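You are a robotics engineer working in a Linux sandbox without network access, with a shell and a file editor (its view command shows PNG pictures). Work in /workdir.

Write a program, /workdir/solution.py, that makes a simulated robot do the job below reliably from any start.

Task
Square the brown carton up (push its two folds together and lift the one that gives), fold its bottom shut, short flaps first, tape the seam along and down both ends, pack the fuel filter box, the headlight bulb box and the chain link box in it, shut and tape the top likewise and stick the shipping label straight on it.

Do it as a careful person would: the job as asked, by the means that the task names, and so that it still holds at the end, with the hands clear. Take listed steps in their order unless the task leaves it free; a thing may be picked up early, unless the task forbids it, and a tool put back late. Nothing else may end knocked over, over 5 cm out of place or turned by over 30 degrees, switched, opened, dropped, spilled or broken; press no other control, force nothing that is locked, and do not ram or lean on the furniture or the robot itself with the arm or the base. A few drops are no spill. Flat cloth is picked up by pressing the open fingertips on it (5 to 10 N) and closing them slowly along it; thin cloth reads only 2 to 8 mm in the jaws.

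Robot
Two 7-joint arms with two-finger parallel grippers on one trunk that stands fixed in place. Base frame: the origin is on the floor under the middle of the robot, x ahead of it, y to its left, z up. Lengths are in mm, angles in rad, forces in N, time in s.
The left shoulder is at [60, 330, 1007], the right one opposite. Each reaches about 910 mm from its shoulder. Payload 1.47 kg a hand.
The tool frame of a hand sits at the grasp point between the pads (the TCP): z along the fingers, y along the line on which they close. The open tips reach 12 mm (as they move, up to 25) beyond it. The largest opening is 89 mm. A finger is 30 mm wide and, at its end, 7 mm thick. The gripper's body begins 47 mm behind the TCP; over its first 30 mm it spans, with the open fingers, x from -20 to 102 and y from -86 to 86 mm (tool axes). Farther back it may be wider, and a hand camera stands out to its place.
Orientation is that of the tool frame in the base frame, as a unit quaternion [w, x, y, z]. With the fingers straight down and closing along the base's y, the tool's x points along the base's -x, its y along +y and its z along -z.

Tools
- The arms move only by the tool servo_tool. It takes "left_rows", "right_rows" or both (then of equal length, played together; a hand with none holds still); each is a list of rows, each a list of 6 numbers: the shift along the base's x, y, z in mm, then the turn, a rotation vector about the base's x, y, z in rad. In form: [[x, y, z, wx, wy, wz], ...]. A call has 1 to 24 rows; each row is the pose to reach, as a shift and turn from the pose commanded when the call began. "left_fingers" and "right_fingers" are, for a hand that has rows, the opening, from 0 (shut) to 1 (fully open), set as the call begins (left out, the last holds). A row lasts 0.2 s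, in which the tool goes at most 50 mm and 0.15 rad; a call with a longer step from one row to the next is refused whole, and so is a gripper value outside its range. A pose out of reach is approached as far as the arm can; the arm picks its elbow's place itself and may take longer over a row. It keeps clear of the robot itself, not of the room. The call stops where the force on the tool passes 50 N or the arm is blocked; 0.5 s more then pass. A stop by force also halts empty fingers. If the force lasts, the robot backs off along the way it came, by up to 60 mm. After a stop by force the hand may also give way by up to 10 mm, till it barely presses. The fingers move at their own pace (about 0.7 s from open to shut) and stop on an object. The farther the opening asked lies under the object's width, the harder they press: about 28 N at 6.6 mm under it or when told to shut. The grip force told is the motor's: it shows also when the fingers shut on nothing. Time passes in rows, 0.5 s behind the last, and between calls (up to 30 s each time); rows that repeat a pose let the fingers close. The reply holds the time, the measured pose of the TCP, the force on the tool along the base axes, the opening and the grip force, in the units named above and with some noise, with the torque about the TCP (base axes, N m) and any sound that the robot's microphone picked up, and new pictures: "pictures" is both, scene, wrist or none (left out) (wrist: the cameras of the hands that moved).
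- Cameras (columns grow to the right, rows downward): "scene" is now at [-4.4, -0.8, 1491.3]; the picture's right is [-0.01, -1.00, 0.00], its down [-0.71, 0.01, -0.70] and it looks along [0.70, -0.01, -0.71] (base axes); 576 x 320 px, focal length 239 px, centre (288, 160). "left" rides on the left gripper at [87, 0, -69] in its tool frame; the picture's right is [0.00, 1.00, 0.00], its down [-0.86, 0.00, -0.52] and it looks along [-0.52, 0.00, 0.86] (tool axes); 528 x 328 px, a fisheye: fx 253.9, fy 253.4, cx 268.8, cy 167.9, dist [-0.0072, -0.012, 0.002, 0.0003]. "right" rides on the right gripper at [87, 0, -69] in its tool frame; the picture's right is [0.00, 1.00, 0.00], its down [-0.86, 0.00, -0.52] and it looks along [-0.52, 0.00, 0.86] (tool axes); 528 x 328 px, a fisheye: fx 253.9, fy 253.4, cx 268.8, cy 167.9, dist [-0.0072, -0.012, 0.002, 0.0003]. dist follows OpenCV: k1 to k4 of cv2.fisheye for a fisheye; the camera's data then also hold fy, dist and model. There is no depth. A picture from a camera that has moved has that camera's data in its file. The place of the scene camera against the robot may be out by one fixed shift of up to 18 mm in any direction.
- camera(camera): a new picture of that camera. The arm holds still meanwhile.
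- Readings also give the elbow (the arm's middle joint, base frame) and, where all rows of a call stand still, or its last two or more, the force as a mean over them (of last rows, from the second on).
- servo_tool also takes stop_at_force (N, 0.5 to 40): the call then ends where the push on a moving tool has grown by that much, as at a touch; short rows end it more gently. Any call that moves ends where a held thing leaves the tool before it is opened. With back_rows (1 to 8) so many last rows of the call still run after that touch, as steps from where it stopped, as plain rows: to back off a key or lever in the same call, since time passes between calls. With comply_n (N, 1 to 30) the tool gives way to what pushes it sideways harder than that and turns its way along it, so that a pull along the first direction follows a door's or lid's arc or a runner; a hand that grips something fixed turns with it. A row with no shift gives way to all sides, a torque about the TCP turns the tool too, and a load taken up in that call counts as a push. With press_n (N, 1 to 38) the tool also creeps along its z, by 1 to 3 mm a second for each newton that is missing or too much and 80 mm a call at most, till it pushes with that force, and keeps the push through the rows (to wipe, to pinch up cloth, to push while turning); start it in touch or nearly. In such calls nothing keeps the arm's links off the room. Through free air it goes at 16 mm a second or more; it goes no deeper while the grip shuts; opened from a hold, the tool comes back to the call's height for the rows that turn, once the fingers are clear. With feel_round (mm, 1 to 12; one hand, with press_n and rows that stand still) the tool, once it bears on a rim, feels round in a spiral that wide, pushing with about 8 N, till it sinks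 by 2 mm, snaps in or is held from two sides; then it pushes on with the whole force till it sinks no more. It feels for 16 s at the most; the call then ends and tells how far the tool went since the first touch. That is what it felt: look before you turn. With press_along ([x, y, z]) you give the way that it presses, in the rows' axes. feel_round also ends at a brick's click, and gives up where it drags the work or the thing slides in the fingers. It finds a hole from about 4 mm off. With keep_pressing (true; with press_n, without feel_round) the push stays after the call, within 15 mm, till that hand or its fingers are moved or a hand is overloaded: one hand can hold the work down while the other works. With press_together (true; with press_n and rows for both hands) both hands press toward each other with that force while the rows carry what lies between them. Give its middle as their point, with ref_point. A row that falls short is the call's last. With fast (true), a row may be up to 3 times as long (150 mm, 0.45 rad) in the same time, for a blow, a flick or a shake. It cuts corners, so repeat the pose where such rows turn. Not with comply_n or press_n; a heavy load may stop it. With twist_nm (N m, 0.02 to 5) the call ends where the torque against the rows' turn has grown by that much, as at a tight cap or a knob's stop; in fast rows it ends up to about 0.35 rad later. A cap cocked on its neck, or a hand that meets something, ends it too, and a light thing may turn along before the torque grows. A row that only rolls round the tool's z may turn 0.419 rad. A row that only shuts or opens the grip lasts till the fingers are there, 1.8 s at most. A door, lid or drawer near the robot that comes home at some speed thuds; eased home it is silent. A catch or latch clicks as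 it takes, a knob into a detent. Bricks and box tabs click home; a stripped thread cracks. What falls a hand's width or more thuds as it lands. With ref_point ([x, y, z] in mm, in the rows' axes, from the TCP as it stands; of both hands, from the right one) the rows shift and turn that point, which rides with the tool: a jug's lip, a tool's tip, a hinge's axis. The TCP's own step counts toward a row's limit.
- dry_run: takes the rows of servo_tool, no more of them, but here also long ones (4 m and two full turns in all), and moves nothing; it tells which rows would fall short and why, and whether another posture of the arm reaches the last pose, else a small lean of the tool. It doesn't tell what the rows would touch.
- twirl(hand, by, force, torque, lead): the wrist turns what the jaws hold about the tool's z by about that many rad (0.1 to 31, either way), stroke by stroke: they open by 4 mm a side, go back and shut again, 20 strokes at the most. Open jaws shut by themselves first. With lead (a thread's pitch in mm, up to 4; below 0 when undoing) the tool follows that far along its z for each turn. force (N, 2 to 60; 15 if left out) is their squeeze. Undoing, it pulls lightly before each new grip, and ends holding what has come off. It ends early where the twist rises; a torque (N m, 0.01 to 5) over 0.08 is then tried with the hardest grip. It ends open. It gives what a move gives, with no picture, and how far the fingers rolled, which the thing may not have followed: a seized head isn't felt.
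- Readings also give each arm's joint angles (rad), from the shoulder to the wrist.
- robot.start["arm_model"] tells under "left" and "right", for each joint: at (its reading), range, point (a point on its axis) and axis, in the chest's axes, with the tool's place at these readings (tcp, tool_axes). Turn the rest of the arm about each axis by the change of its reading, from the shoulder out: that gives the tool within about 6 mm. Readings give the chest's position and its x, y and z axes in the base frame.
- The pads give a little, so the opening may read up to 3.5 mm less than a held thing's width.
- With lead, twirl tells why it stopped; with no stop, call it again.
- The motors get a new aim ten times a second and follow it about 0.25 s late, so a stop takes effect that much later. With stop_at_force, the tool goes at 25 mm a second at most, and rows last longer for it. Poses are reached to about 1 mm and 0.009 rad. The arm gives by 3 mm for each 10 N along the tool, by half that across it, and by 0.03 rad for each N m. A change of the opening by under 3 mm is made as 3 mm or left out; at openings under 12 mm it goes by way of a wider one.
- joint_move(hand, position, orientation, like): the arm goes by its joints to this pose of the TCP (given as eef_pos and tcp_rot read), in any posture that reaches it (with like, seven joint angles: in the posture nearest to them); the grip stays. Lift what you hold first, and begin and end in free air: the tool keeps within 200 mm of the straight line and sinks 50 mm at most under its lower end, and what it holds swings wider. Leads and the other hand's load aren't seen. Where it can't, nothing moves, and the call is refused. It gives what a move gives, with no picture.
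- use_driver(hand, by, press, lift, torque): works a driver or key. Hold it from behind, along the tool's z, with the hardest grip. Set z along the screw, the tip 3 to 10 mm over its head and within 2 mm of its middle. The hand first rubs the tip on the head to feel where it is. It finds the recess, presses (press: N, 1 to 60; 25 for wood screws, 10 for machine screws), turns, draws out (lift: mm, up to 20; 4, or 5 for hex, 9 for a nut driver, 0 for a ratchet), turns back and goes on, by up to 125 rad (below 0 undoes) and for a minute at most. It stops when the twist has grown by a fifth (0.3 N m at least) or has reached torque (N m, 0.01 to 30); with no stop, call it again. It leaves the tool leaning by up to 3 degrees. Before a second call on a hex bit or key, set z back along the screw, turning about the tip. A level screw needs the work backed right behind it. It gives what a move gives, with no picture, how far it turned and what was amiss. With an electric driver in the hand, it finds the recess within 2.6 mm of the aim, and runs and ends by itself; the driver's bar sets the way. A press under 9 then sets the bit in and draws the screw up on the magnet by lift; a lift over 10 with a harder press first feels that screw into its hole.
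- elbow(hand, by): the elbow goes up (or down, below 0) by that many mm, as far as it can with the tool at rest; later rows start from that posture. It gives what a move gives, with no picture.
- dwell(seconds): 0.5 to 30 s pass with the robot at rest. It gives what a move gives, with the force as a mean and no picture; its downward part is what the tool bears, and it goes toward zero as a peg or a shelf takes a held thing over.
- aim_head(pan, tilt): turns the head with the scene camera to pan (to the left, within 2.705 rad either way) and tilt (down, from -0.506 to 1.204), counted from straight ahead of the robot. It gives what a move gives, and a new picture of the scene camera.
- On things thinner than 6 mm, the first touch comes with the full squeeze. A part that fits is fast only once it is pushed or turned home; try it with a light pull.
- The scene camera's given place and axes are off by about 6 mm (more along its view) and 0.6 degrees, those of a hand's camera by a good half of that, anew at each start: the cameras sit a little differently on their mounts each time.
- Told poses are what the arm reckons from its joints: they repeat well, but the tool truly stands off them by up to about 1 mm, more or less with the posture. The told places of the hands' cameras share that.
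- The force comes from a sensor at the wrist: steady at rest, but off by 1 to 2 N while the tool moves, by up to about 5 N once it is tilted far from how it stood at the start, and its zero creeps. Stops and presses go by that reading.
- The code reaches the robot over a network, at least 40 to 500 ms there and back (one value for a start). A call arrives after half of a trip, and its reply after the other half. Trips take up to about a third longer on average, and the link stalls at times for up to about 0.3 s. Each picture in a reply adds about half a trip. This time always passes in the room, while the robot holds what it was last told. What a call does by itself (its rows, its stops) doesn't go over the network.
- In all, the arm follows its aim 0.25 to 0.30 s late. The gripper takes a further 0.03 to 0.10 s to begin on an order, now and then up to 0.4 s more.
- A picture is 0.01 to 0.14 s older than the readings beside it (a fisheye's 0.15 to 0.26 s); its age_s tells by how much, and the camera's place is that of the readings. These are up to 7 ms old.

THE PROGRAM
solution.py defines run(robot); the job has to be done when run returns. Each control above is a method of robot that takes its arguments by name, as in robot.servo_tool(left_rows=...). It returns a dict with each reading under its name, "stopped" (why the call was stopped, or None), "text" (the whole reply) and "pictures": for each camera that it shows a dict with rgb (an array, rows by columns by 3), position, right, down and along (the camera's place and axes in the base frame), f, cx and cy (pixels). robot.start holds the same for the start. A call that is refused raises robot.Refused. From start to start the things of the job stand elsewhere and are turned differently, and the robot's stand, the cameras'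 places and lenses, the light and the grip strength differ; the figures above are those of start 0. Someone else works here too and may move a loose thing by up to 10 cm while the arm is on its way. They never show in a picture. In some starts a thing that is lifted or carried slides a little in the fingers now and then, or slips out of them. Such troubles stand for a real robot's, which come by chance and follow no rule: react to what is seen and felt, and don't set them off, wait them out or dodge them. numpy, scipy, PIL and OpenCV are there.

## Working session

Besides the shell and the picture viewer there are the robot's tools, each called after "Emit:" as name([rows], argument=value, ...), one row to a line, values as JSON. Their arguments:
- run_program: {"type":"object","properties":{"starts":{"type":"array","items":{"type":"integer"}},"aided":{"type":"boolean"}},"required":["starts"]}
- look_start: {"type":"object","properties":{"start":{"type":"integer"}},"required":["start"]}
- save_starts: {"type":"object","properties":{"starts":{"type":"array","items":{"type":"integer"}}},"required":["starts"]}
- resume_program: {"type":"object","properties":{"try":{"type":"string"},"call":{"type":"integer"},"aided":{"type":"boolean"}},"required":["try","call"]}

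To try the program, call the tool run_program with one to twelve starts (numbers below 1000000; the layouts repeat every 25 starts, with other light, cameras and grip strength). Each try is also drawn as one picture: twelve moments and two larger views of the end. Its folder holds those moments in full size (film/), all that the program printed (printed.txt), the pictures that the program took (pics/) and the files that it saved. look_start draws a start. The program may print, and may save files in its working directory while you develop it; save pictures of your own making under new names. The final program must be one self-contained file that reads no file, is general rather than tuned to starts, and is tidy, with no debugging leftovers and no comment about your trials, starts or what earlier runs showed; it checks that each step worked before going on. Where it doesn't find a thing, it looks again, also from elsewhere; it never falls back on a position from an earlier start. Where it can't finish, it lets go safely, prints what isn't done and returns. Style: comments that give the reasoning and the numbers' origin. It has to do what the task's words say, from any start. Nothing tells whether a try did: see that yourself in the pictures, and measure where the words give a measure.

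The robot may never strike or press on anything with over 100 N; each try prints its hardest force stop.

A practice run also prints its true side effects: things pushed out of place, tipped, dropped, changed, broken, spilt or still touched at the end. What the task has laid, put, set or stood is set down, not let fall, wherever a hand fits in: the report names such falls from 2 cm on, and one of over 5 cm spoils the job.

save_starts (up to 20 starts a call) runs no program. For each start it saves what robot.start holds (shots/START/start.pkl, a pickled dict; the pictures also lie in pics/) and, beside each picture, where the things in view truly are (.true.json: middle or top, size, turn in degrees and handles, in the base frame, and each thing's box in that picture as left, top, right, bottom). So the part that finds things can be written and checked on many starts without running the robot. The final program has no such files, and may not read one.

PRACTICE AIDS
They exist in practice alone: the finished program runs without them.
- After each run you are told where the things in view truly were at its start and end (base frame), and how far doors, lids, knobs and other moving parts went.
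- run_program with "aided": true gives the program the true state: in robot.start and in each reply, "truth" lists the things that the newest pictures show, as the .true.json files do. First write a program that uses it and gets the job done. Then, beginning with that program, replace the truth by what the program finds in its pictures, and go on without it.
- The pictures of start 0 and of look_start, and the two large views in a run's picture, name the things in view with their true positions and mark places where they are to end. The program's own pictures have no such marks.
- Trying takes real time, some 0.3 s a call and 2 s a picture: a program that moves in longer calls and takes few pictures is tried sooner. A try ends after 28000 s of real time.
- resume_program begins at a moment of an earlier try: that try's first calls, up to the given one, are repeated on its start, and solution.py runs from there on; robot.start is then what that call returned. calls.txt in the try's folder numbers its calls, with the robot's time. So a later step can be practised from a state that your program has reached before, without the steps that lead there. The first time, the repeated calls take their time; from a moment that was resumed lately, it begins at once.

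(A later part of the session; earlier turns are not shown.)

View /workdir/tmp/m.png

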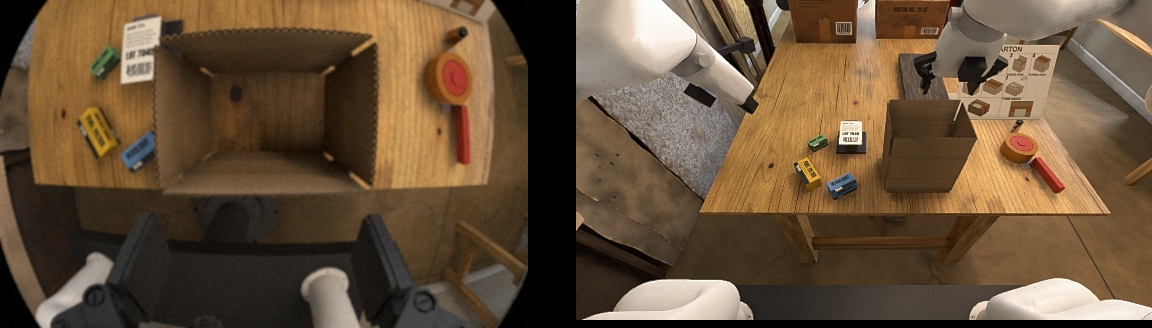

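```bash
cd /workdir && wc -l prog/*.py && cat prog/a_base.py
```

```text
  185 prog/a_base.py
  203 prog/b_vision.py
  152 prog/c_arms.py
  122 prog/d_poses.py
  556 prog/e_job.py
   82 prog/z_dev.py
 1300 total
"""Erects, tapes, packs and labels a shipping carton with two arms.

Lengths are in mm, forces in N, angles in degrees. A pose is (position, rotation matrix).
The carton's axes are x across the seam (away from the robot), y along the seam (to the left)
and z up, from the middle of its four walls.
"""
import contextlib
import itertools
import math
from collections import namedtuple

import cv2
import numpy as np
from numpy.linalg import norm
from scipy.spatial.transform import Rotation


class Setback(Exception):
    """A step did not come out as planned; it may be tried again after a new look."""


# ---------------------------------------------------------------- geometry

def V(*values):
    return np.array(values, float)


X, Y, UP = np.eye(3)


def sind(angle):
    return math.sin(math.radians(angle))


def cosd(angle):
    return math.cos(math.radians(angle))


def wrap(angle, period=360):
    return (angle + period / 2) % period - period / 2


def unit(v):
    return v / norm(v)


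def heading(v):
    return math.degrees(math.atan2(v[1], v[0]))


def Ry(angle):
    c, s = cosd(angle), sind(angle)
    return V([c, 0, s], [0, 1, 0], [-s, 0, c])


def Rz(angle):
    c, s = cosd(angle), sind(angle)
    return V([c, -s, 0], [s, c, 0], [0, 0, 1])


def turn_between(Ra, Rb):
    return Rotation.from_matrix(Rb @ Ra.T).as_rotvec()


def blend(a, b, t):
    return a[0] + (b[0] - a[0]) * t, Rotation.from_rotvec(turn_between(a[1], b[1]) * t).as_matrix() @ a[1]


def ori(azimuth, tilt=0, roll=0):
    """Fingers down, then swung by tilt toward the azimuth. With no roll the camera is on that side."""
    return Rz(azimuth) @ Ry(-tilt) @ np.diag([1., -1., -1.]) @ Rz(roll)


def put(point, R, offset):
    """The pose that brings a point of the tool (offset, in tool axes) to a point of the room."""
    return point - R @ V(*offset), R


def moved(pose, shift):
    return pose[0] + shift, pose[1]


class Place(namedtuple('Place', 'p yaw')):
    """Where a thing stands: a point on the table and a turn about the vertical."""

    def at(self, x=0, y=0, z=0):
        return self.p + Rz(self.yaw) @ V(x, y, z)

    def shifted(self, x=0, y=0):
        return Place(self.at(x, y), self.yaw)

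    def raised(self, z):
        return Place(self.at(z=z), self.yaw)


# ---------------------------------------------------------------- the robot and the things

LEFT, RIGHT = HANDS = 'left', 'right'
SIDE = {LEFT: 1, RIGHT: -1}
OTHER = {LEFT: RIGHT, RIGHT: LEFT}
SHOULDER = {LEFT: V(60, 330, 1007), RIGHT: V(60, -330, 1007)}
OPEN = 89
TIP = 24.6                      # the shut fingertips, beyond the TCP
WRIST, WRIST_OFFSET = 247, 76   # the sixth joint lies this far behind and beside the TCP (arm model)
CAMERA = V(87, 0, -69)
CAMERA_AXES = {'right': Y, 'down': V(-0.856, 0, -0.517), 'along': V(-0.517, 0, 0.856)}

TABLE = 800
BOARD = 3.5
HALF_L, HALF_W = 105, 75        # the carton's inside; its creases lie on the inner faces
SHORT_HINGE, LONG_HINGE = 44, 48
FLAP = 76
LID = LONG_HINGE + BOARD        # from the middle to a shut end
RIM = LONG_HINGE + FLAP         # from the middle to an open end
FOLD = HALF_L + HALF_W          # from the middle of the flat carton to either fold
LYING = HALF_W + BOARD          # height of the middle when the carton lies on a long wall
LABEL_HEIGHT = 75               # on its stand

Box = namedtuple('Box', 'colour length width height')
BOXES = {'fuel filter box': Box('yellow', 100, 50, 45),
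         'headlight bulb box': Box('blue', 85, 45, 40),
         'chain link box': Box('green', 65, 40, 28)}


def tip_reach(gap):
    """The fingers swing on links, so their tips stand out less as they open."""
    return float(np.interp(gap, [0, 30, 45, 60, 75, 89], [TIP, 25.3, 24, 21.5, 17.7, 12.5]))


def wrist_place(hand, pose):
    """Where the sixth joint comes to lie: off the tool's axis, toward the shoulder."""
    z = pose[1][:, 2]
    back = pose[0] - WRIST * z
    out = back - SHOULDER[hand]
    return back - WRIST_OFFSET * unit(out - z * (out @ z))


def in_reach(hand, pose):
    """Upper arm and forearm make 649 mm; 625 leaves the elbow a little bent."""
    return norm(wrist_place(hand, pose) - SHOULDER[hand]) < 625


def hand_points(pose, gap):
    """Points on the outside of a gripper: fingers, links, body, camera and plug housing."""
    tip, g = tip_reach(gap), gap / 2
    profile = [(g, tip), (g + 7, tip), (g + 8, tip - 30), (g + 16, tip - 45), (g + 34, tip - 58), (g + 41, tip - 66)]
    points = [(x, y, z) for x in (-15, 0, 15) for y, z in profile]
    points += [(x, y, z) for y in (0, 45) for x, z in ((-20, -47), (20, -47), (-38, -80), (38, -80))]
    points += [(102, 20, -58), (72, 20, -75), (-62, 25, -105), (-62, 25, -145)]
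    points = V(*points)
    return np.vstack([points, points * [1, -1, 1]]) @ pose[1].T + pose[0]


# An upright block on the table, with its outline rounded off by a radius.
Block = namedtuple('Block', 'place half_x half_y height radius', defaults=[0])


def blocks_of(name, place):
    if name in BOXES:
        box = BOXES[name]
        return [Block(place, box.length / 2, box.width / 2, box.height)]
    if name == 'flat carton':
        return [Block(place, RIM, FOLD, 3 * BOARD)]
    if name == 'label':         # with the column and the foot of its stand
        return [Block(place.shifted(5), 63, 39, LABEL_HEIGHT + 2), Block(place.shifted(18), 55, 55, 15)]
    return [Block(place.shifted(10), 70, 12, 42), Block(place.shifted(130, 28), 0, 0, 58, 56),  # handle, roll
            Block(place.shifted(215, -15), 20, 15, 58, 15)]                                     # and nose of the gun


def clearance(points, blocks):
    """The least distance from the points to the blocks; 0 if one is inside."""
    least = 999
    for block in blocks:
        local = (points - block.place.p) @ Rz(block.place.yaw)
        aside = norm(np.maximum(abs(local[:, :2]) - (block.half_x, block.half_y), 0), axis=1) - block.radius
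        least = min(least, np.hypot(np.maximum(aside, 0), np.maximum(local[:, 2] - block.height, 0)).min())
    return least


def footprint(place, half_x, half_y):
    """Points over a rectangle on the table, so close that the smallest box can't stand between them."""
    xs, ys = (np.linspace(-h, h, int(h / 13) + 2) for h in (half_x, half_y))
    return (xs[:, None, None] * X + ys[None, :, None] * Y).reshape(-1, 3) @ Rz(place.yaw).T + place.p
```

```bash
cd /workdir && cat prog/b_vision.py
```

```text
# ---------------------------------------------------------------- seeing

def project(pic, points):
    """Pixel places of points of the room in a fisheye picture."""
    d = np.float32(points - pic['position'])
    x, y, z = (d @ np.float32(pic[axis]) for axis in ('right', 'down', 'along'))
    r = np.hypot(x, y) + 1e-6
    t = np.arctan2(r, z)
    s = t * np.polyval(np.float32([*pic['dist'][::-1], 1]), t * t) / r
    return np.float32(np.stack([pic['cx'] - .5 + pic['f'] * s * x, pic['cy'] - .5 + pic['fy'] * s * y], -1))


def overhead(pic, centre, yaw, half, px):
    """The picture laid on the level plane through centre, px mm to a pixel, with its first axis along yaw.

    Its channels are log green and the logs of red and of blue over green, which shade does not change.
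    """
    if 'tones' not in pic:
        r, g, b = np.log(np.float32(pic['rgb']) + 12).transpose(2, 0, 1)   # 12 quiets the grain in the dark
        pic['tones'] = np.dstack([g, r - g, b - g])
    xs, ys = (np.arange(-round(h / px), round(h / px) + 1) * px for h in half)
    points = centre + xs[:, None, None] * Rz(yaw)[:, 0] + ys[None, :, None] * Rz(yaw)[:, 1]
    return cv2.remap(pic['tones'], project(pic, points), None, cv2.INTER_LINEAR, borderMode=cv2.BORDER_REPLICATE), points


def ramp(value, none, full):
    return np.clip((value - none) / (full - none), 0, 1)


# How much a pixel looks like each stuff. Typical (red, blue) tones: wood (.30, -.52), card (.31, -.42),
# yellow (.25, -.80), blue (-.16, .15), green (-.16, -.35), red (.75, -.17), white (.06, -.10).
COLOURS = {
    'yellow': lambda g, r, b: ramp(b, -.60, -.70) * ramp(r, .40, .33) * ramp(r, 0, .1) * ramp(g, 3.8, 4.1),
    'blue': lambda g, r, b: ramp(b - r, .12, .22) * ramp(b, -.05, .03) * ramp(g, 3.6, 3.9),
    'green': lambda g, r, b: ramp(r, 0, -.08) * ramp(b, -.12, -.22) * ramp(g, 3.6, 3.9),
    'red': lambda g, r, b: ramp(r + b, .15, .28) * ramp(r, .35, .45),
    'white': lambda g, r, b: ramp(g, 4.95, 5.15) * ramp(b - r, -.35, -.25),
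    'card': lambda g, r, b: ramp(abs(b + .42), .12, .06) * ramp(abs(r - .31), .14, .08) * ramp(g, 3.9, 4.2),
    'wood': lambda g, r, b: ramp(abs(b + .5), .2, .15) * ramp(abs(r - .31), .16, .12) * ramp(g, 4.3, 4.5),
}

# A model is a list of marks: level lines or patches, given in the thing's axes at a height z over the table,
# where a picture should show an 'edge', a dark 'line' or one of the colours.
Mark = namedtuple('Mark', 'kind z x0 x1 y0 y1 weight', defaults=[1])


def outline(kind, z, x0, x1, y0, y1):
    return [Mark(kind, z, x, x, y0, y1) for x in (x0, x1)] + [Mark(kind, z, x0, x1, y, y) for y in (y0, y1)]


def panel(colour, z, x0, x1, y0, y1):
    return outline('edge', z, x0, x1, y0, y1) + [Mark(colour, z, x0, x1, y0, y1, 2)]


def box_model(box, floor=0):
    return panel(box.colour, floor + box.height, -box.length / 2, box.length / 2, -box.width / 2, box.width / 2)


def label_model(height):
    return panel('white', height, -57, 57, -38, 38)


def rim_model(middle):
    """The cut edges of four upright flaps, for a carton whose middle is so high."""
    w, l = HALF_W + BOARD / 2, HALF_L + BOARD / 2
    return [mark for s in (-1, 1) for mark in (
        Mark('line', middle + RIM - 1, s * w, s * w, -100, 100),
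        Mark('line', middle + SHORT_HINGE + FLAP - 1, -70, 70, s * l, s * l))]


def lid_model(middle, left_end=HALF_L):
    """Two shut long flaps and their seam, as far to the left as they can be seen."""
    z, w = middle + LID, HALF_W + 1
    return [Mark('edge', z, -w, -w, -100, left_end), Mark('edge', z, w, w, -100, left_end),
            Mark('edge', z - 5, -70, 70, -HALF_L - 2, -HALF_L - 2), Mark('line', z, 0, 0, -100, left_end),
            Mark('card', z, -70, 70, -100, left_end)]


# The two slots between the flaps lie 30 mm left of the middle when the bottom flaps face the robot.
FLAT_MODEL = [mark for s in (-1, 1) for mark in (
    Mark('edge', 11, s * 123, s * 123, -177, 27), Mark('edge', 11, s * 119.5, s * 119.5, 33, 177, .7),
    Mark('edge', 11, -118, 118, s * 176 - 1, s * 176 - 1), Mark('line', 11, s * 84 - 34, s * 84 + 34, 30, 30, 1.5))
] + [Mark('card', 11, -115, 115, -170, 170, 2)]

TUBE_MODEL = panel('card', 2 * LYING, -RIM, RIM, -HALF_L, HALF_L)

# The gun lies on its side: the red handle along x, and the red hub of the roll, 38 mm in radius.
GUN_MODEL = [Mark('red', 40, -58, 66, -9, 9, 2), Mark('red', 55, 104, 156, 2, 54, 2),
             Mark('edge', 40, -58, -58, -8, 8, .5)] + [mark for s in (-1, 1) for mark in (
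                 Mark('edge', 40, -55, 66, s * 11, s * 11), Mark('edge', 55, 130 + s * 38, 130 + s * 38, 21, 33, .5),
                 Mark('edge', 55, 124, 136, 27 + s * 38, 27 + s * 38, .5))]

# For each thing: its model, and the least score that counts as seen (about 80 % of a clear view's).
MODELS = {'flat carton': (FLAT_MODEL, .55), 'tape gun': (GUN_MODEL, .72), 'label': (label_model(LABEL_HEIGHT), .7),
          **{name: (box_model(box), .64) for name, box in BOXES.items()}}


def response(image, kind, axis, px):
    """From 0 to 1, how well each pixel shows a colour, or an edge or dark line met along the axis."""
    if kind in COLOURS:
        return COLOURS[kind](*image.transpose(2, 0, 1))
    size = [round(3 / px) | 1] * 2
    size[axis] = round(14 / px) | 1             # smoothing along a line takes out grain and print
    smooth = cv2.blur(image if kind == 'edge' else image[..., 0], tuple(size))
    step = max(1, round((2 if kind == 'edge' else 5) / px))
    before, after = np.roll(smooth, step, axis), np.roll(smooth, -step, axis)
    if kind == 'edge':
        contrast = np.sqrt((after - before) ** 2 @ np.float32([1, 4, 4]))
    else:
        contrast = np.maximum(np.minimum(before, after) - smooth, 0)
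    return contrast / (contrast + .12)          # saturates, so that one strong edge can't outvote the rest


def sweep(pic, model, centre, reach, yaws, px):
    """The best (score, place) of a model on a grid within reach of centre."""
    half = [max(abs(v) for mark in model for v in mark[i:i + 2]) + reach + 8 + 3 * px for i in (2, 4)]
    n, total = round(reach / px), sum(mark.weight for mark in model)
    best = -1, None
    for yaw in yaws:
        planes, sums, score = {}, {}, 0
        for kind, z, x0, x1, y0, y1, weight in model:
            if z not in planes:
                planes[z] = overhead(pic, centre + z * UP, yaw, half, px)[0]
            axis = int(x0 != x1)
            if (kind, z, axis) not in sums:
                sums[kind, z, axis] = cv2.integral(response(planes[z], kind, axis, px))
            ci, cj = (size // 2 - n for size in planes[z].shape[:2])
            i0, i1 = ci + round(x0 / px), ci + round(x1 / px) + 1
            j0, j1 = cj + round(y0 / px), cj + round(y1 / px) + 1
            a, b, c, d = (sums[kind, z, axis][i:i + 2 * n + 1, j:j + 2 * n + 1] for i in (i0, i1) for j in (j0, j1))
            score = score + (a - b - c + d) * (weight / total / (i1 - i0) / (j1 - j0))
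        i, j = np.unravel_index(np.argmax(score), score.shape)
        if score[i, j] > best[0]:
            best = score[i, j], Place(centre, yaw).shifted((i - n) * px, (j - n) * px)
    return best


def match(pic, model, guess, reach, spread):
    """The best (score, place) within reach (mm) and spread (degrees) of a guess, from coarse to fine."""
    size = max(abs(v) for mark in model for v in mark[2:6])
    for px in (3, 1.5, .75) if size > 80 else (2, 1, .5):
        step = math.degrees(px / size) * (2 if px >= 2 else 1)      # moves the model's rim by a pixel or two
        count = math.ceil(spread / step)
        score, guess = sweep(pic, model, guess.p, reach, guess.yaw + step * np.arange(-count, count + 1), px)
        reach, spread = 2 * px, step
    return score, Place(guess.p, wrap(guess.yaw))


def spot(pic, name, near, reach):
    """The place of a thing within reach of a point, however it is turned, or None."""
    model, least = MODELS[name]
    symmetric = name not in ('flat carton', 'tape gun')
    if symmetric:       # one patch of a colour of its own: begin where that colour is densest
        patch = model[-1]
        image, points = overhead(pic, near + patch.z * UP, 0, (reach, reach), 3)
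        density = cv2.GaussianBlur(response(image, patch.kind, 0, 3), (0, 0), patch.y1 / 3)
        near, reach = points.reshape(-1, 3)[np.argmax(density)] - patch.z * UP, 36
    score, place = match(pic, model, Place(near, 0), reach, 90 if symmetric else 180)
    return place if score > least else None


def table_edges(pic, centre):
    """The x of the table's near edge and the y of its left one, or of as much as is seen of it."""
    image, points = overhead(pic, centre, 0, (330, 420), 3)
    wood = response(image, 'wood', 0, 3)
    i, j = (size // 2 for size in wood.shape)
    rows = wood[:i, j - 50:j + 50].mean(1)
    near = np.argmax(np.cumsum(.3 - rows))      # where the rows change from mostly floor to mostly table
    columns = wood[near + 10:near + 90, j:].mean(0)
    return points[near + 1, 0, 0], points[0, j + np.argmax(np.cumsum(columns - .5)), 1]


def mount_error(pics):
    """How far a hand camera sits off its told place (tool axes), from where it sees the open fingertips."""
    camera = dict(pics[0], position=CAMERA, **CAMERA_AXES)
    # The dark fingers stay put while the table passes behind them, so each pixel's brightest value outlines them.
    image = np.float32(np.minimum(np.max([pic['rgb'][..., 0] for pic in pics], 0), 150))
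    corner = np.zeros((41, 81), np.float32)     # dark within the outer side and the tip; 4 pixels to a mm
    corner[15:20, :38], corner[21:26, :38] = -1 / 190, 1 / 190
    corner[:18, 35:40] -= 1 / 90
    corner[:18, 41:46] += 1 / 90
    ys, zs = np.arange(35, 70, .25), np.arange(-12, 32, .25)
    A, b = np.zeros((3, 3)), np.zeros(3)
    for side in (-1, 1):
        points = 15 * X + side * ys[:, None, None] * Y + zs[None, :, None] * UP
        fit = cv2.matchTemplate(cv2.remap(image, project(camera, points), None, cv2.INTER_LINEAR), corner, cv2.TM_CCORR)
        i, j = np.unravel_index(np.argmax(fit), fit.shape)
        ray = unit(points[i + 20, j + 40] - CAMERA)
        across = np.eye(3) - np.outer(ray, ray)
        A += across
        b += across @ (V(15, side * (OPEN / 2 + 7), 11) - CAMERA)
    error = np.linalg.solve(A, b)
    return error if norm(error) < 15 else np.zeros(3)      # more than that is no mount error but a bad fit


def held_centre(pic, colour):
    """The pixel in the middle of the largest patch of a colour: of the held thing, which is nearest."""
    r, g, b = np.log(np.float32(cv2.blur(pic['rgb'], (3, 3))) + 12).transpose(2, 0, 1)
    mask = cv2.morphologyEx(np.uint8(COLOURS[colour](g, r - g, b - g) > .5), cv2.MORPH_CLOSE, np.ones((9, 9)))
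    count, _, stats, centres = cv2.connectedComponentsWithStats(mask)
    return centres[1 + np.argmax(stats[1:, cv2.CC_STAT_AREA])] if count > 1 else V(-999, -999)
```

```bash
cd /workdir && cat prog/c_arms.py prog/d_poses.py
```

```text
# ---------------------------------------------------------------- moving

def view_pose(hand, target, distance):
    """A pose whose camera has the target in the part of the picture that the fingers leave free."""
    out = target - SHOULDER[hand]
    aim = V(-sind(19), 0, cosd(19))     # 12 degrees above the picture's middle
    for tilt in range(19, 60, 5):       # straight down where the arm reaches, else aslant
        R = ori(heading(out) if hand == LEFT else 0, tilt)
        pose = target - R @ (aim * distance + CAMERA), R
        if in_reach(hand, pose):
            break
    return pose


# Out of each other's way, and higher than the standing carton.
REST = {LEFT: (V(450, 260, 1130), ori(-30, 25)), RIGHT: (V(450, -560, 1130), ori(20, 25))}


# Joint angles (rad): the usual posture, and one from which the left wrist can bend through from up to down.
ELBOW_UP = 0, -.2, 0, 1.7, 0, 1.3, 0
ELBOW_OUT = -.7, .6, .85, 2.2, 0, -.5, -.3


class Arms:
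    """The robot's controls, in absolute poses."""

    def __init__(self, robot):
        self.robot = robot
        self.readings = dict(robot.start)
        self.aim = {hand: self.pose(hand) for hand in HANDS}        # the commanded poses
        self.holding = {hand: None for hand in HANDS}               # the pose in which a held thing was taken
        self.first_pics = {hand: [] for hand in HANDS}
        self.mount = {}
        self.heard = ''

    def call(self, control, **arguments):
        reply = getattr(self.robot, control)(**arguments)
        self.readings.update(reply)
        self.heard = str(reply.get('heard'))
        return reply

    def pose(self, hand):
        w, x, y, z = self.readings[hand + '_tcp_rot']
        return V(*self.readings[hand + '_eef_pos']), Rotation.from_quat([x, y, z, w]).as_matrix()

    def force(self, hand):
        return V(*self.readings[hand + '_force'])

    def gap(self, hand):
        return self.readings[hand + '_finger_gap']

    def wait(self, seconds=.5):
        self.call('dwell', seconds=seconds)

    def unwind(self, hand, pose, posture=ELBOW_UP):
        """Goes by the joints to a pose; the posture's first angle counts from the pose's direction."""
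        x, y, z, w = Rotation.from_matrix(pose[1]).as_quat().tolist()
        swing = -SIDE[hand] * math.radians(heading(pose[0] - SHOULDER[hand]))
        self.call('joint_move', hand=hand, position=pose[0].tolist(), orientation=[w, x, y, z],
                  like=[swing + posture[0], *posture[1:]])
        self.wait()
        self.aim[hand] = self.pose(hand)

    def path(self, ways, gaps=None, step=45, turn=.14, touch=None):
        """Takes the hands together through {hand: [poses]}, by step mm and turn rad a row at most.

        With touch (N) it ends at a contact, and tells whether there was one.
        """
        rows, last = [], {hand: self.aim[hand] for hand in ways}
        for poses in zip(*ways.values()):
            goal = dict(zip(ways, poses))
            count = math.ceil(max(max(norm(goal[h][0] - last[h][0]) / step,
                                      norm(turn_between(last[h][1], goal[h][1])) / turn, 1) for h in ways))
            rows += [{h: blend(last[h], goal[h], (i + 1) / count) for h in ways} for i in range(count)]
            last = goal
        for first in range(0, len(rows), 24):
            batch = rows[first:first + 24]
            arguments = {'stop_at_force': touch} if touch else {}
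            for hand in ways:
                p, R = self.aim[hand]
                arguments[hand + '_rows'] = [np.r_[row[hand][0] - p, turn_between(R, row[hand][1])].tolist() for row in batch]
                if gaps and hand in gaps and not first:
                    arguments[hand + '_fingers'] = gaps[hand] / OPEN
            reply = self.call('servo_tool', **arguments)
            stopped = reply['stopped'] or ('out of reach' in reply['text'] and 'a pose is out of reach')
            if not stopped:
                self.aim.update(batch[-1])
                continue
            self.aim.update({hand: self.pose(hand) for hand in ways})
            if 'left the tool' in stopped and not any(self.holding[hand] for hand in ways):
                # Only card that lay between open fingers has come away: go on from the nearest row.
                done = np.argmin([sum(norm(row[h][0] - self.aim[h][0]) for h in ways) for row in batch])
                return self.path({h: [row[h] for row in rows[first + done:]] for h in ways}, None, step, turn, touch)
            if touch and 'as was asked' in stopped:
                return True
            raise Setback(stopped)
        return False

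    def move(self, hand, *poses, gap=None, **pace):
        return self.path({hand: poses}, None if gap is None else {hand: gap}, **pace)

    def shift(self, hand, by, **pace):
        return self.move(hand, moved(self.aim[hand], by), **pace)

    def grip(self, hand, gap):
        self.move(hand, self.aim[hand], gap=gap)

    def travel(self, goals, over, gaps=None, **pace):
        """Takes the hands to {hand: pose}: up to the height over, across, and down."""
        ways = {}
        for hand, goal in goals.items():
            start, end = (moved(pose, max(over - pose[0][2], 0) * UP) for pose in (self.aim[hand], goal))
            # Half way as seen from the resting hand, so that the wrist never takes the way past its limit.
            rest = REST[hand][1]
            half = Rotation.from_rotvec((turn_between(rest, start[1]) + turn_between(rest, end[1])) / 2)
            ways[hand] = [start, ((start[0] + end[0]) / 2, half.as_matrix() @ rest), end, goal]
        self.path(ways, gaps, **pace)

    def rest(self, hand):
        """Takes a hand aside. Its elbow drifts from move to move, and is set right here, in free air."""
        if norm(self.aim[hand][0] - REST[hand][0]) > 5:
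            with contextlib.suppress(Setback):
                self.travel({hand: REST[hand]}, REST[hand][0][2])
            self.unwind(hand, REST[hand])

    def bear(self, hand, pose, newtons, idle=None):
        """Presses down where the pose just touches; tells how far below it the hand came.

        idle is the upward force read in free air, if the hand isn't there now. The arm gives 0.6 mm a newton.
        """
        idle = self.force(hand)[2] if idle is None else idle
        self.move(hand, moved(pose, -.6 * newtons * UP), step=8)
        for _ in range(3):
            missing = newtons - (self.force(hand)[2] - idle)
            if abs(missing) < 2:
                break
            self.shift(hand, -np.clip(.6 * missing, -5, 4) * UP)
        return pose[0][2] - self.pose(hand)[0][2]

    def picture(self, hand):
        self.wait()     # the arm is still settling after a move, and a picture is up to 0.26 s old
        pic = self.call('camera', camera=hand)['pictures'][hand]
        if len(self.first_pics[hand]) < 6:
            self.first_pics[hand].append(pic)
            self.mount[hand] = mount_error(self.first_pics[hand])
        return dict(pic, position=V(*pic['position']) + self.pose(hand)[1] @ self.mount[hand])

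    def look(self, hand, target, distance, over):
        self.travel({hand: view_pose(hand, target, distance)}, over, {hand: OPEN})
        return self.picture(hand)


# ---------------------------------------------------------------- how the hands meet the work

SLIDE = 100                     # the carton is slid right as it opens, so that its overbend needs no more room
STOP = FOLD + 7                 # where the left fingers wait for the left fold
LEAST_LEAN = 20                 # of the hands at the end of a quarter turn; their cameras then stay above the label
HIGH_GRIP = 15                  # how far above its middle they hold a carton that comes to stand low
GUN_GRIP = V(35, 0, 33)         # the TCP on the handle, close to the gun's weight
ROLLER = V(237, -33, 29.5) - GUN_GRIP

# In the carton the gripper (its gap + 83 mm wide) fits only on the middle line, so two boxes lie end to end and
# the smallest on top. The tilt, and the grip off the box's middle, keep camera and plug housing off the flaps.
Slot = namedtuple('Slot', 'y floor tilt grip')
SLOTS = {'fuel filter box': Slot(-47, 2 * BOARD, 25, -14),
         'headlight bulb box': Slot(54, 2 * BOARD, 0, 19),
         'chain link box': Slot(48, 2 * BOARD + 40, 0, 13)}


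def drag_pose(flat):
    return put(flat.at(z=3 * BOARD), ori(0, 10), (-15, 0, tip_reach(OPEN)))


def swung(flat, end, angle):
    """Pushed sideways near one end (+1 or -1), a sheet turns about a point 80 mm beyond its middle."""
    return Place(flat.at(y=-80 * end), flat.yaw + angle).shifted(y=80 * end)


def swing_pose(flat, end, sense, back=0):
    """Shut fingers against the flap tips near one end, on the side from which they turn the carton in this sense."""
    return put(flat.at(end * sense * (RIM + 14 + back), 155 * end, 2.5), ori(0), (0, 0, TIP))


def squaring_poses(flat, angle, squeeze):
    """Both hands at the folds, with the short walls raised by the angle.

    The folds only give if they are pushed at the height of their creases, so each hand bears with one edge of a
    tilted fingertip. The right jaws are a little open, so that they straddle their fold as it rises.
    """
    stop = STOP - np.interp(angle, [25, 85], [0, SLIDE])
    tilt, height = np.interp(angle, [25, 85], [14, 42]), np.interp(angle, [25, 85], [BOARD, 15])
    radius = 2 * HALF_W - squeeze
    fold = flat.at(0, stop - 2 * HALF_L - radius * cosd(angle), max(BOARD + radius * sind(angle), 9.5))
    return {LEFT: put(flat.at(0, stop, height), ori(flat.yaw - 90, tilt, -90), (0, 7, TIP)),
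            RIGHT: put(fold, ori(flat.yaw + 90, np.interp(angle, [60, 100], [15, 6]), 90), (0, 12.5, tip_reach(25)))}


def clamp_poses(point, yaw, lean, half):
    """Shut fingertips against both short walls, half mm to either side of a point.

    The left ones bear with one corner, as a pivot; the right ones with a 30 mm edge, which turns the carton as they lean.
    """
    axis = Rz(yaw) @ Y
    return {LEFT: put(point + half * axis, ori(yaw - 90, 42, -70), (15, 7, TIP)),
            RIGHT: put(point - half * axis, Rz(yaw) @ Ry(lean) @ ori(90, 45, 90), (0, -7, TIP))}


def on_flap(middle, inward, angle, radius, aside=0):
    """A point on the outside of the flap that folds toward inward (carton axes), radius mm from its crease."""
    crease = LONG_HINGE * UP - HALF_W * inward if inward[0] else SHORT_HINGE * UP - HALF_L * inward
    along, outward = cosd(angle) * UP + sind(angle) * inward, sind(angle) * UP - cosd(angle) * inward
    return middle.at(*crease + radius * along + BOARD * outward + aside * (Y if inward[0] else X))


def far_flap_pose(middle, angle, above):
    """The 30 mm edge of the shut left fingers across the far flap's tip."""
    return put(on_flap(middle, -X, angle, FLAP, 65) + above * UP, ori(middle.yaw - 90, 38, -90), (0, -7, TIP))


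def pressing(point, azimuth, tilt, gap=0, finger=0):
    """The lower edge of tilted fingertips on a point: the middle of the jaws, or the inner face of one (+1, -1)."""
    return put(point, ori(azimuth, tilt), (-15, finger * gap / 2, tip_reach(gap)))


def box_grasp(box, place, tilt, grip, floor=0, cant=0):
    """The fingertips just below the middle of a box, with the camera toward its yaw.

    The hand may cant sideways, away from a neighbour; the box then rights itself between the pads.
    """
    R = Rz(place.yaw + 90) @ Ry(cant) @ ori(-90, tilt)
    return put(place.at(grip, 0, floor + box.height / 2 - 2), R, (0, 0, tip_reach(box.width)))


def slot_pose(carton, name, above=0):
    """The left hand with a box in or above its slot. High up it leans back, to stay within reach."""
    slot = SLOTS[name]
    place = Place(carton.at(y=slot.y), carton.yaw - 90)
    lean = np.interp(slot.floor + above, [100, 190], [0, 15 if slot.y > 0 else 0])
    return box_grasp(BOXES[name], place.shifted(lean), slot.tilt + lean, slot.grip, slot.floor + above)


def gun_grasp(gun):
    """Tilted 45 degrees, the wrist has the range for the whole stroke."""
    return gun.at(*GUN_GRIP), ori(gun.yaw, 45)


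def gun_pose(roller, yaw, pitch):
    """The right hand with the gun's roller at a point and its handle pitch degrees above the way it travels."""
    nose = -(cosd(pitch) * Y + sind(pitch) * UP)
    axes = Rz(yaw) @ np.column_stack([nose, np.cross(-X, nose), -X])
    return roller - axes @ ROLLER, axes @ ori(0, 45)


def tape_stroke():
    """(roller's middle, surface normal, pitch) in carton axes: up the right end, along the seam and down the left end.

    The roller is 12.5 mm in radius and the creases are notched, so it rounds a corner on an arc of 18 mm.
    The gun's plate clears the first wall from a pitch of 85 on, and the last one up to 45.
    """
    def point(y, z, slope, pitch):
        normal = sind(slope) * Y + cosd(slope) * UP
        return V(0, y, z) + 18 * normal, normal, pitch
    return ([point(-103, z, -90, 100) for z in (-4, 8, 22, 36)]
            + [point(-103, 46, slope, 85 - slope / 6) for slope in range(-90, 1, 15)]
            + [point(y, 46, 0, np.interp(y, [-30, 10, 85], [85, 78, 40])) for y in range(-90, 91, 15)]
            + [point(103, 46, slope, 40) for slope in range(0, 91, 15)]
            + [point(103, z, 90, 40) for z in (40, 32, 20, 8, -4)])


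def label_grasp(label, height, tilt, skew, roll, back=0):
    """Nearly level jaws 18 mm over the label's near end, skew degrees off its length."""
    R = ori(label.yaw + skew, tilt, roll)
    return put(label.at(-39, 0, height), R, (0, 0, TIP + back))
```

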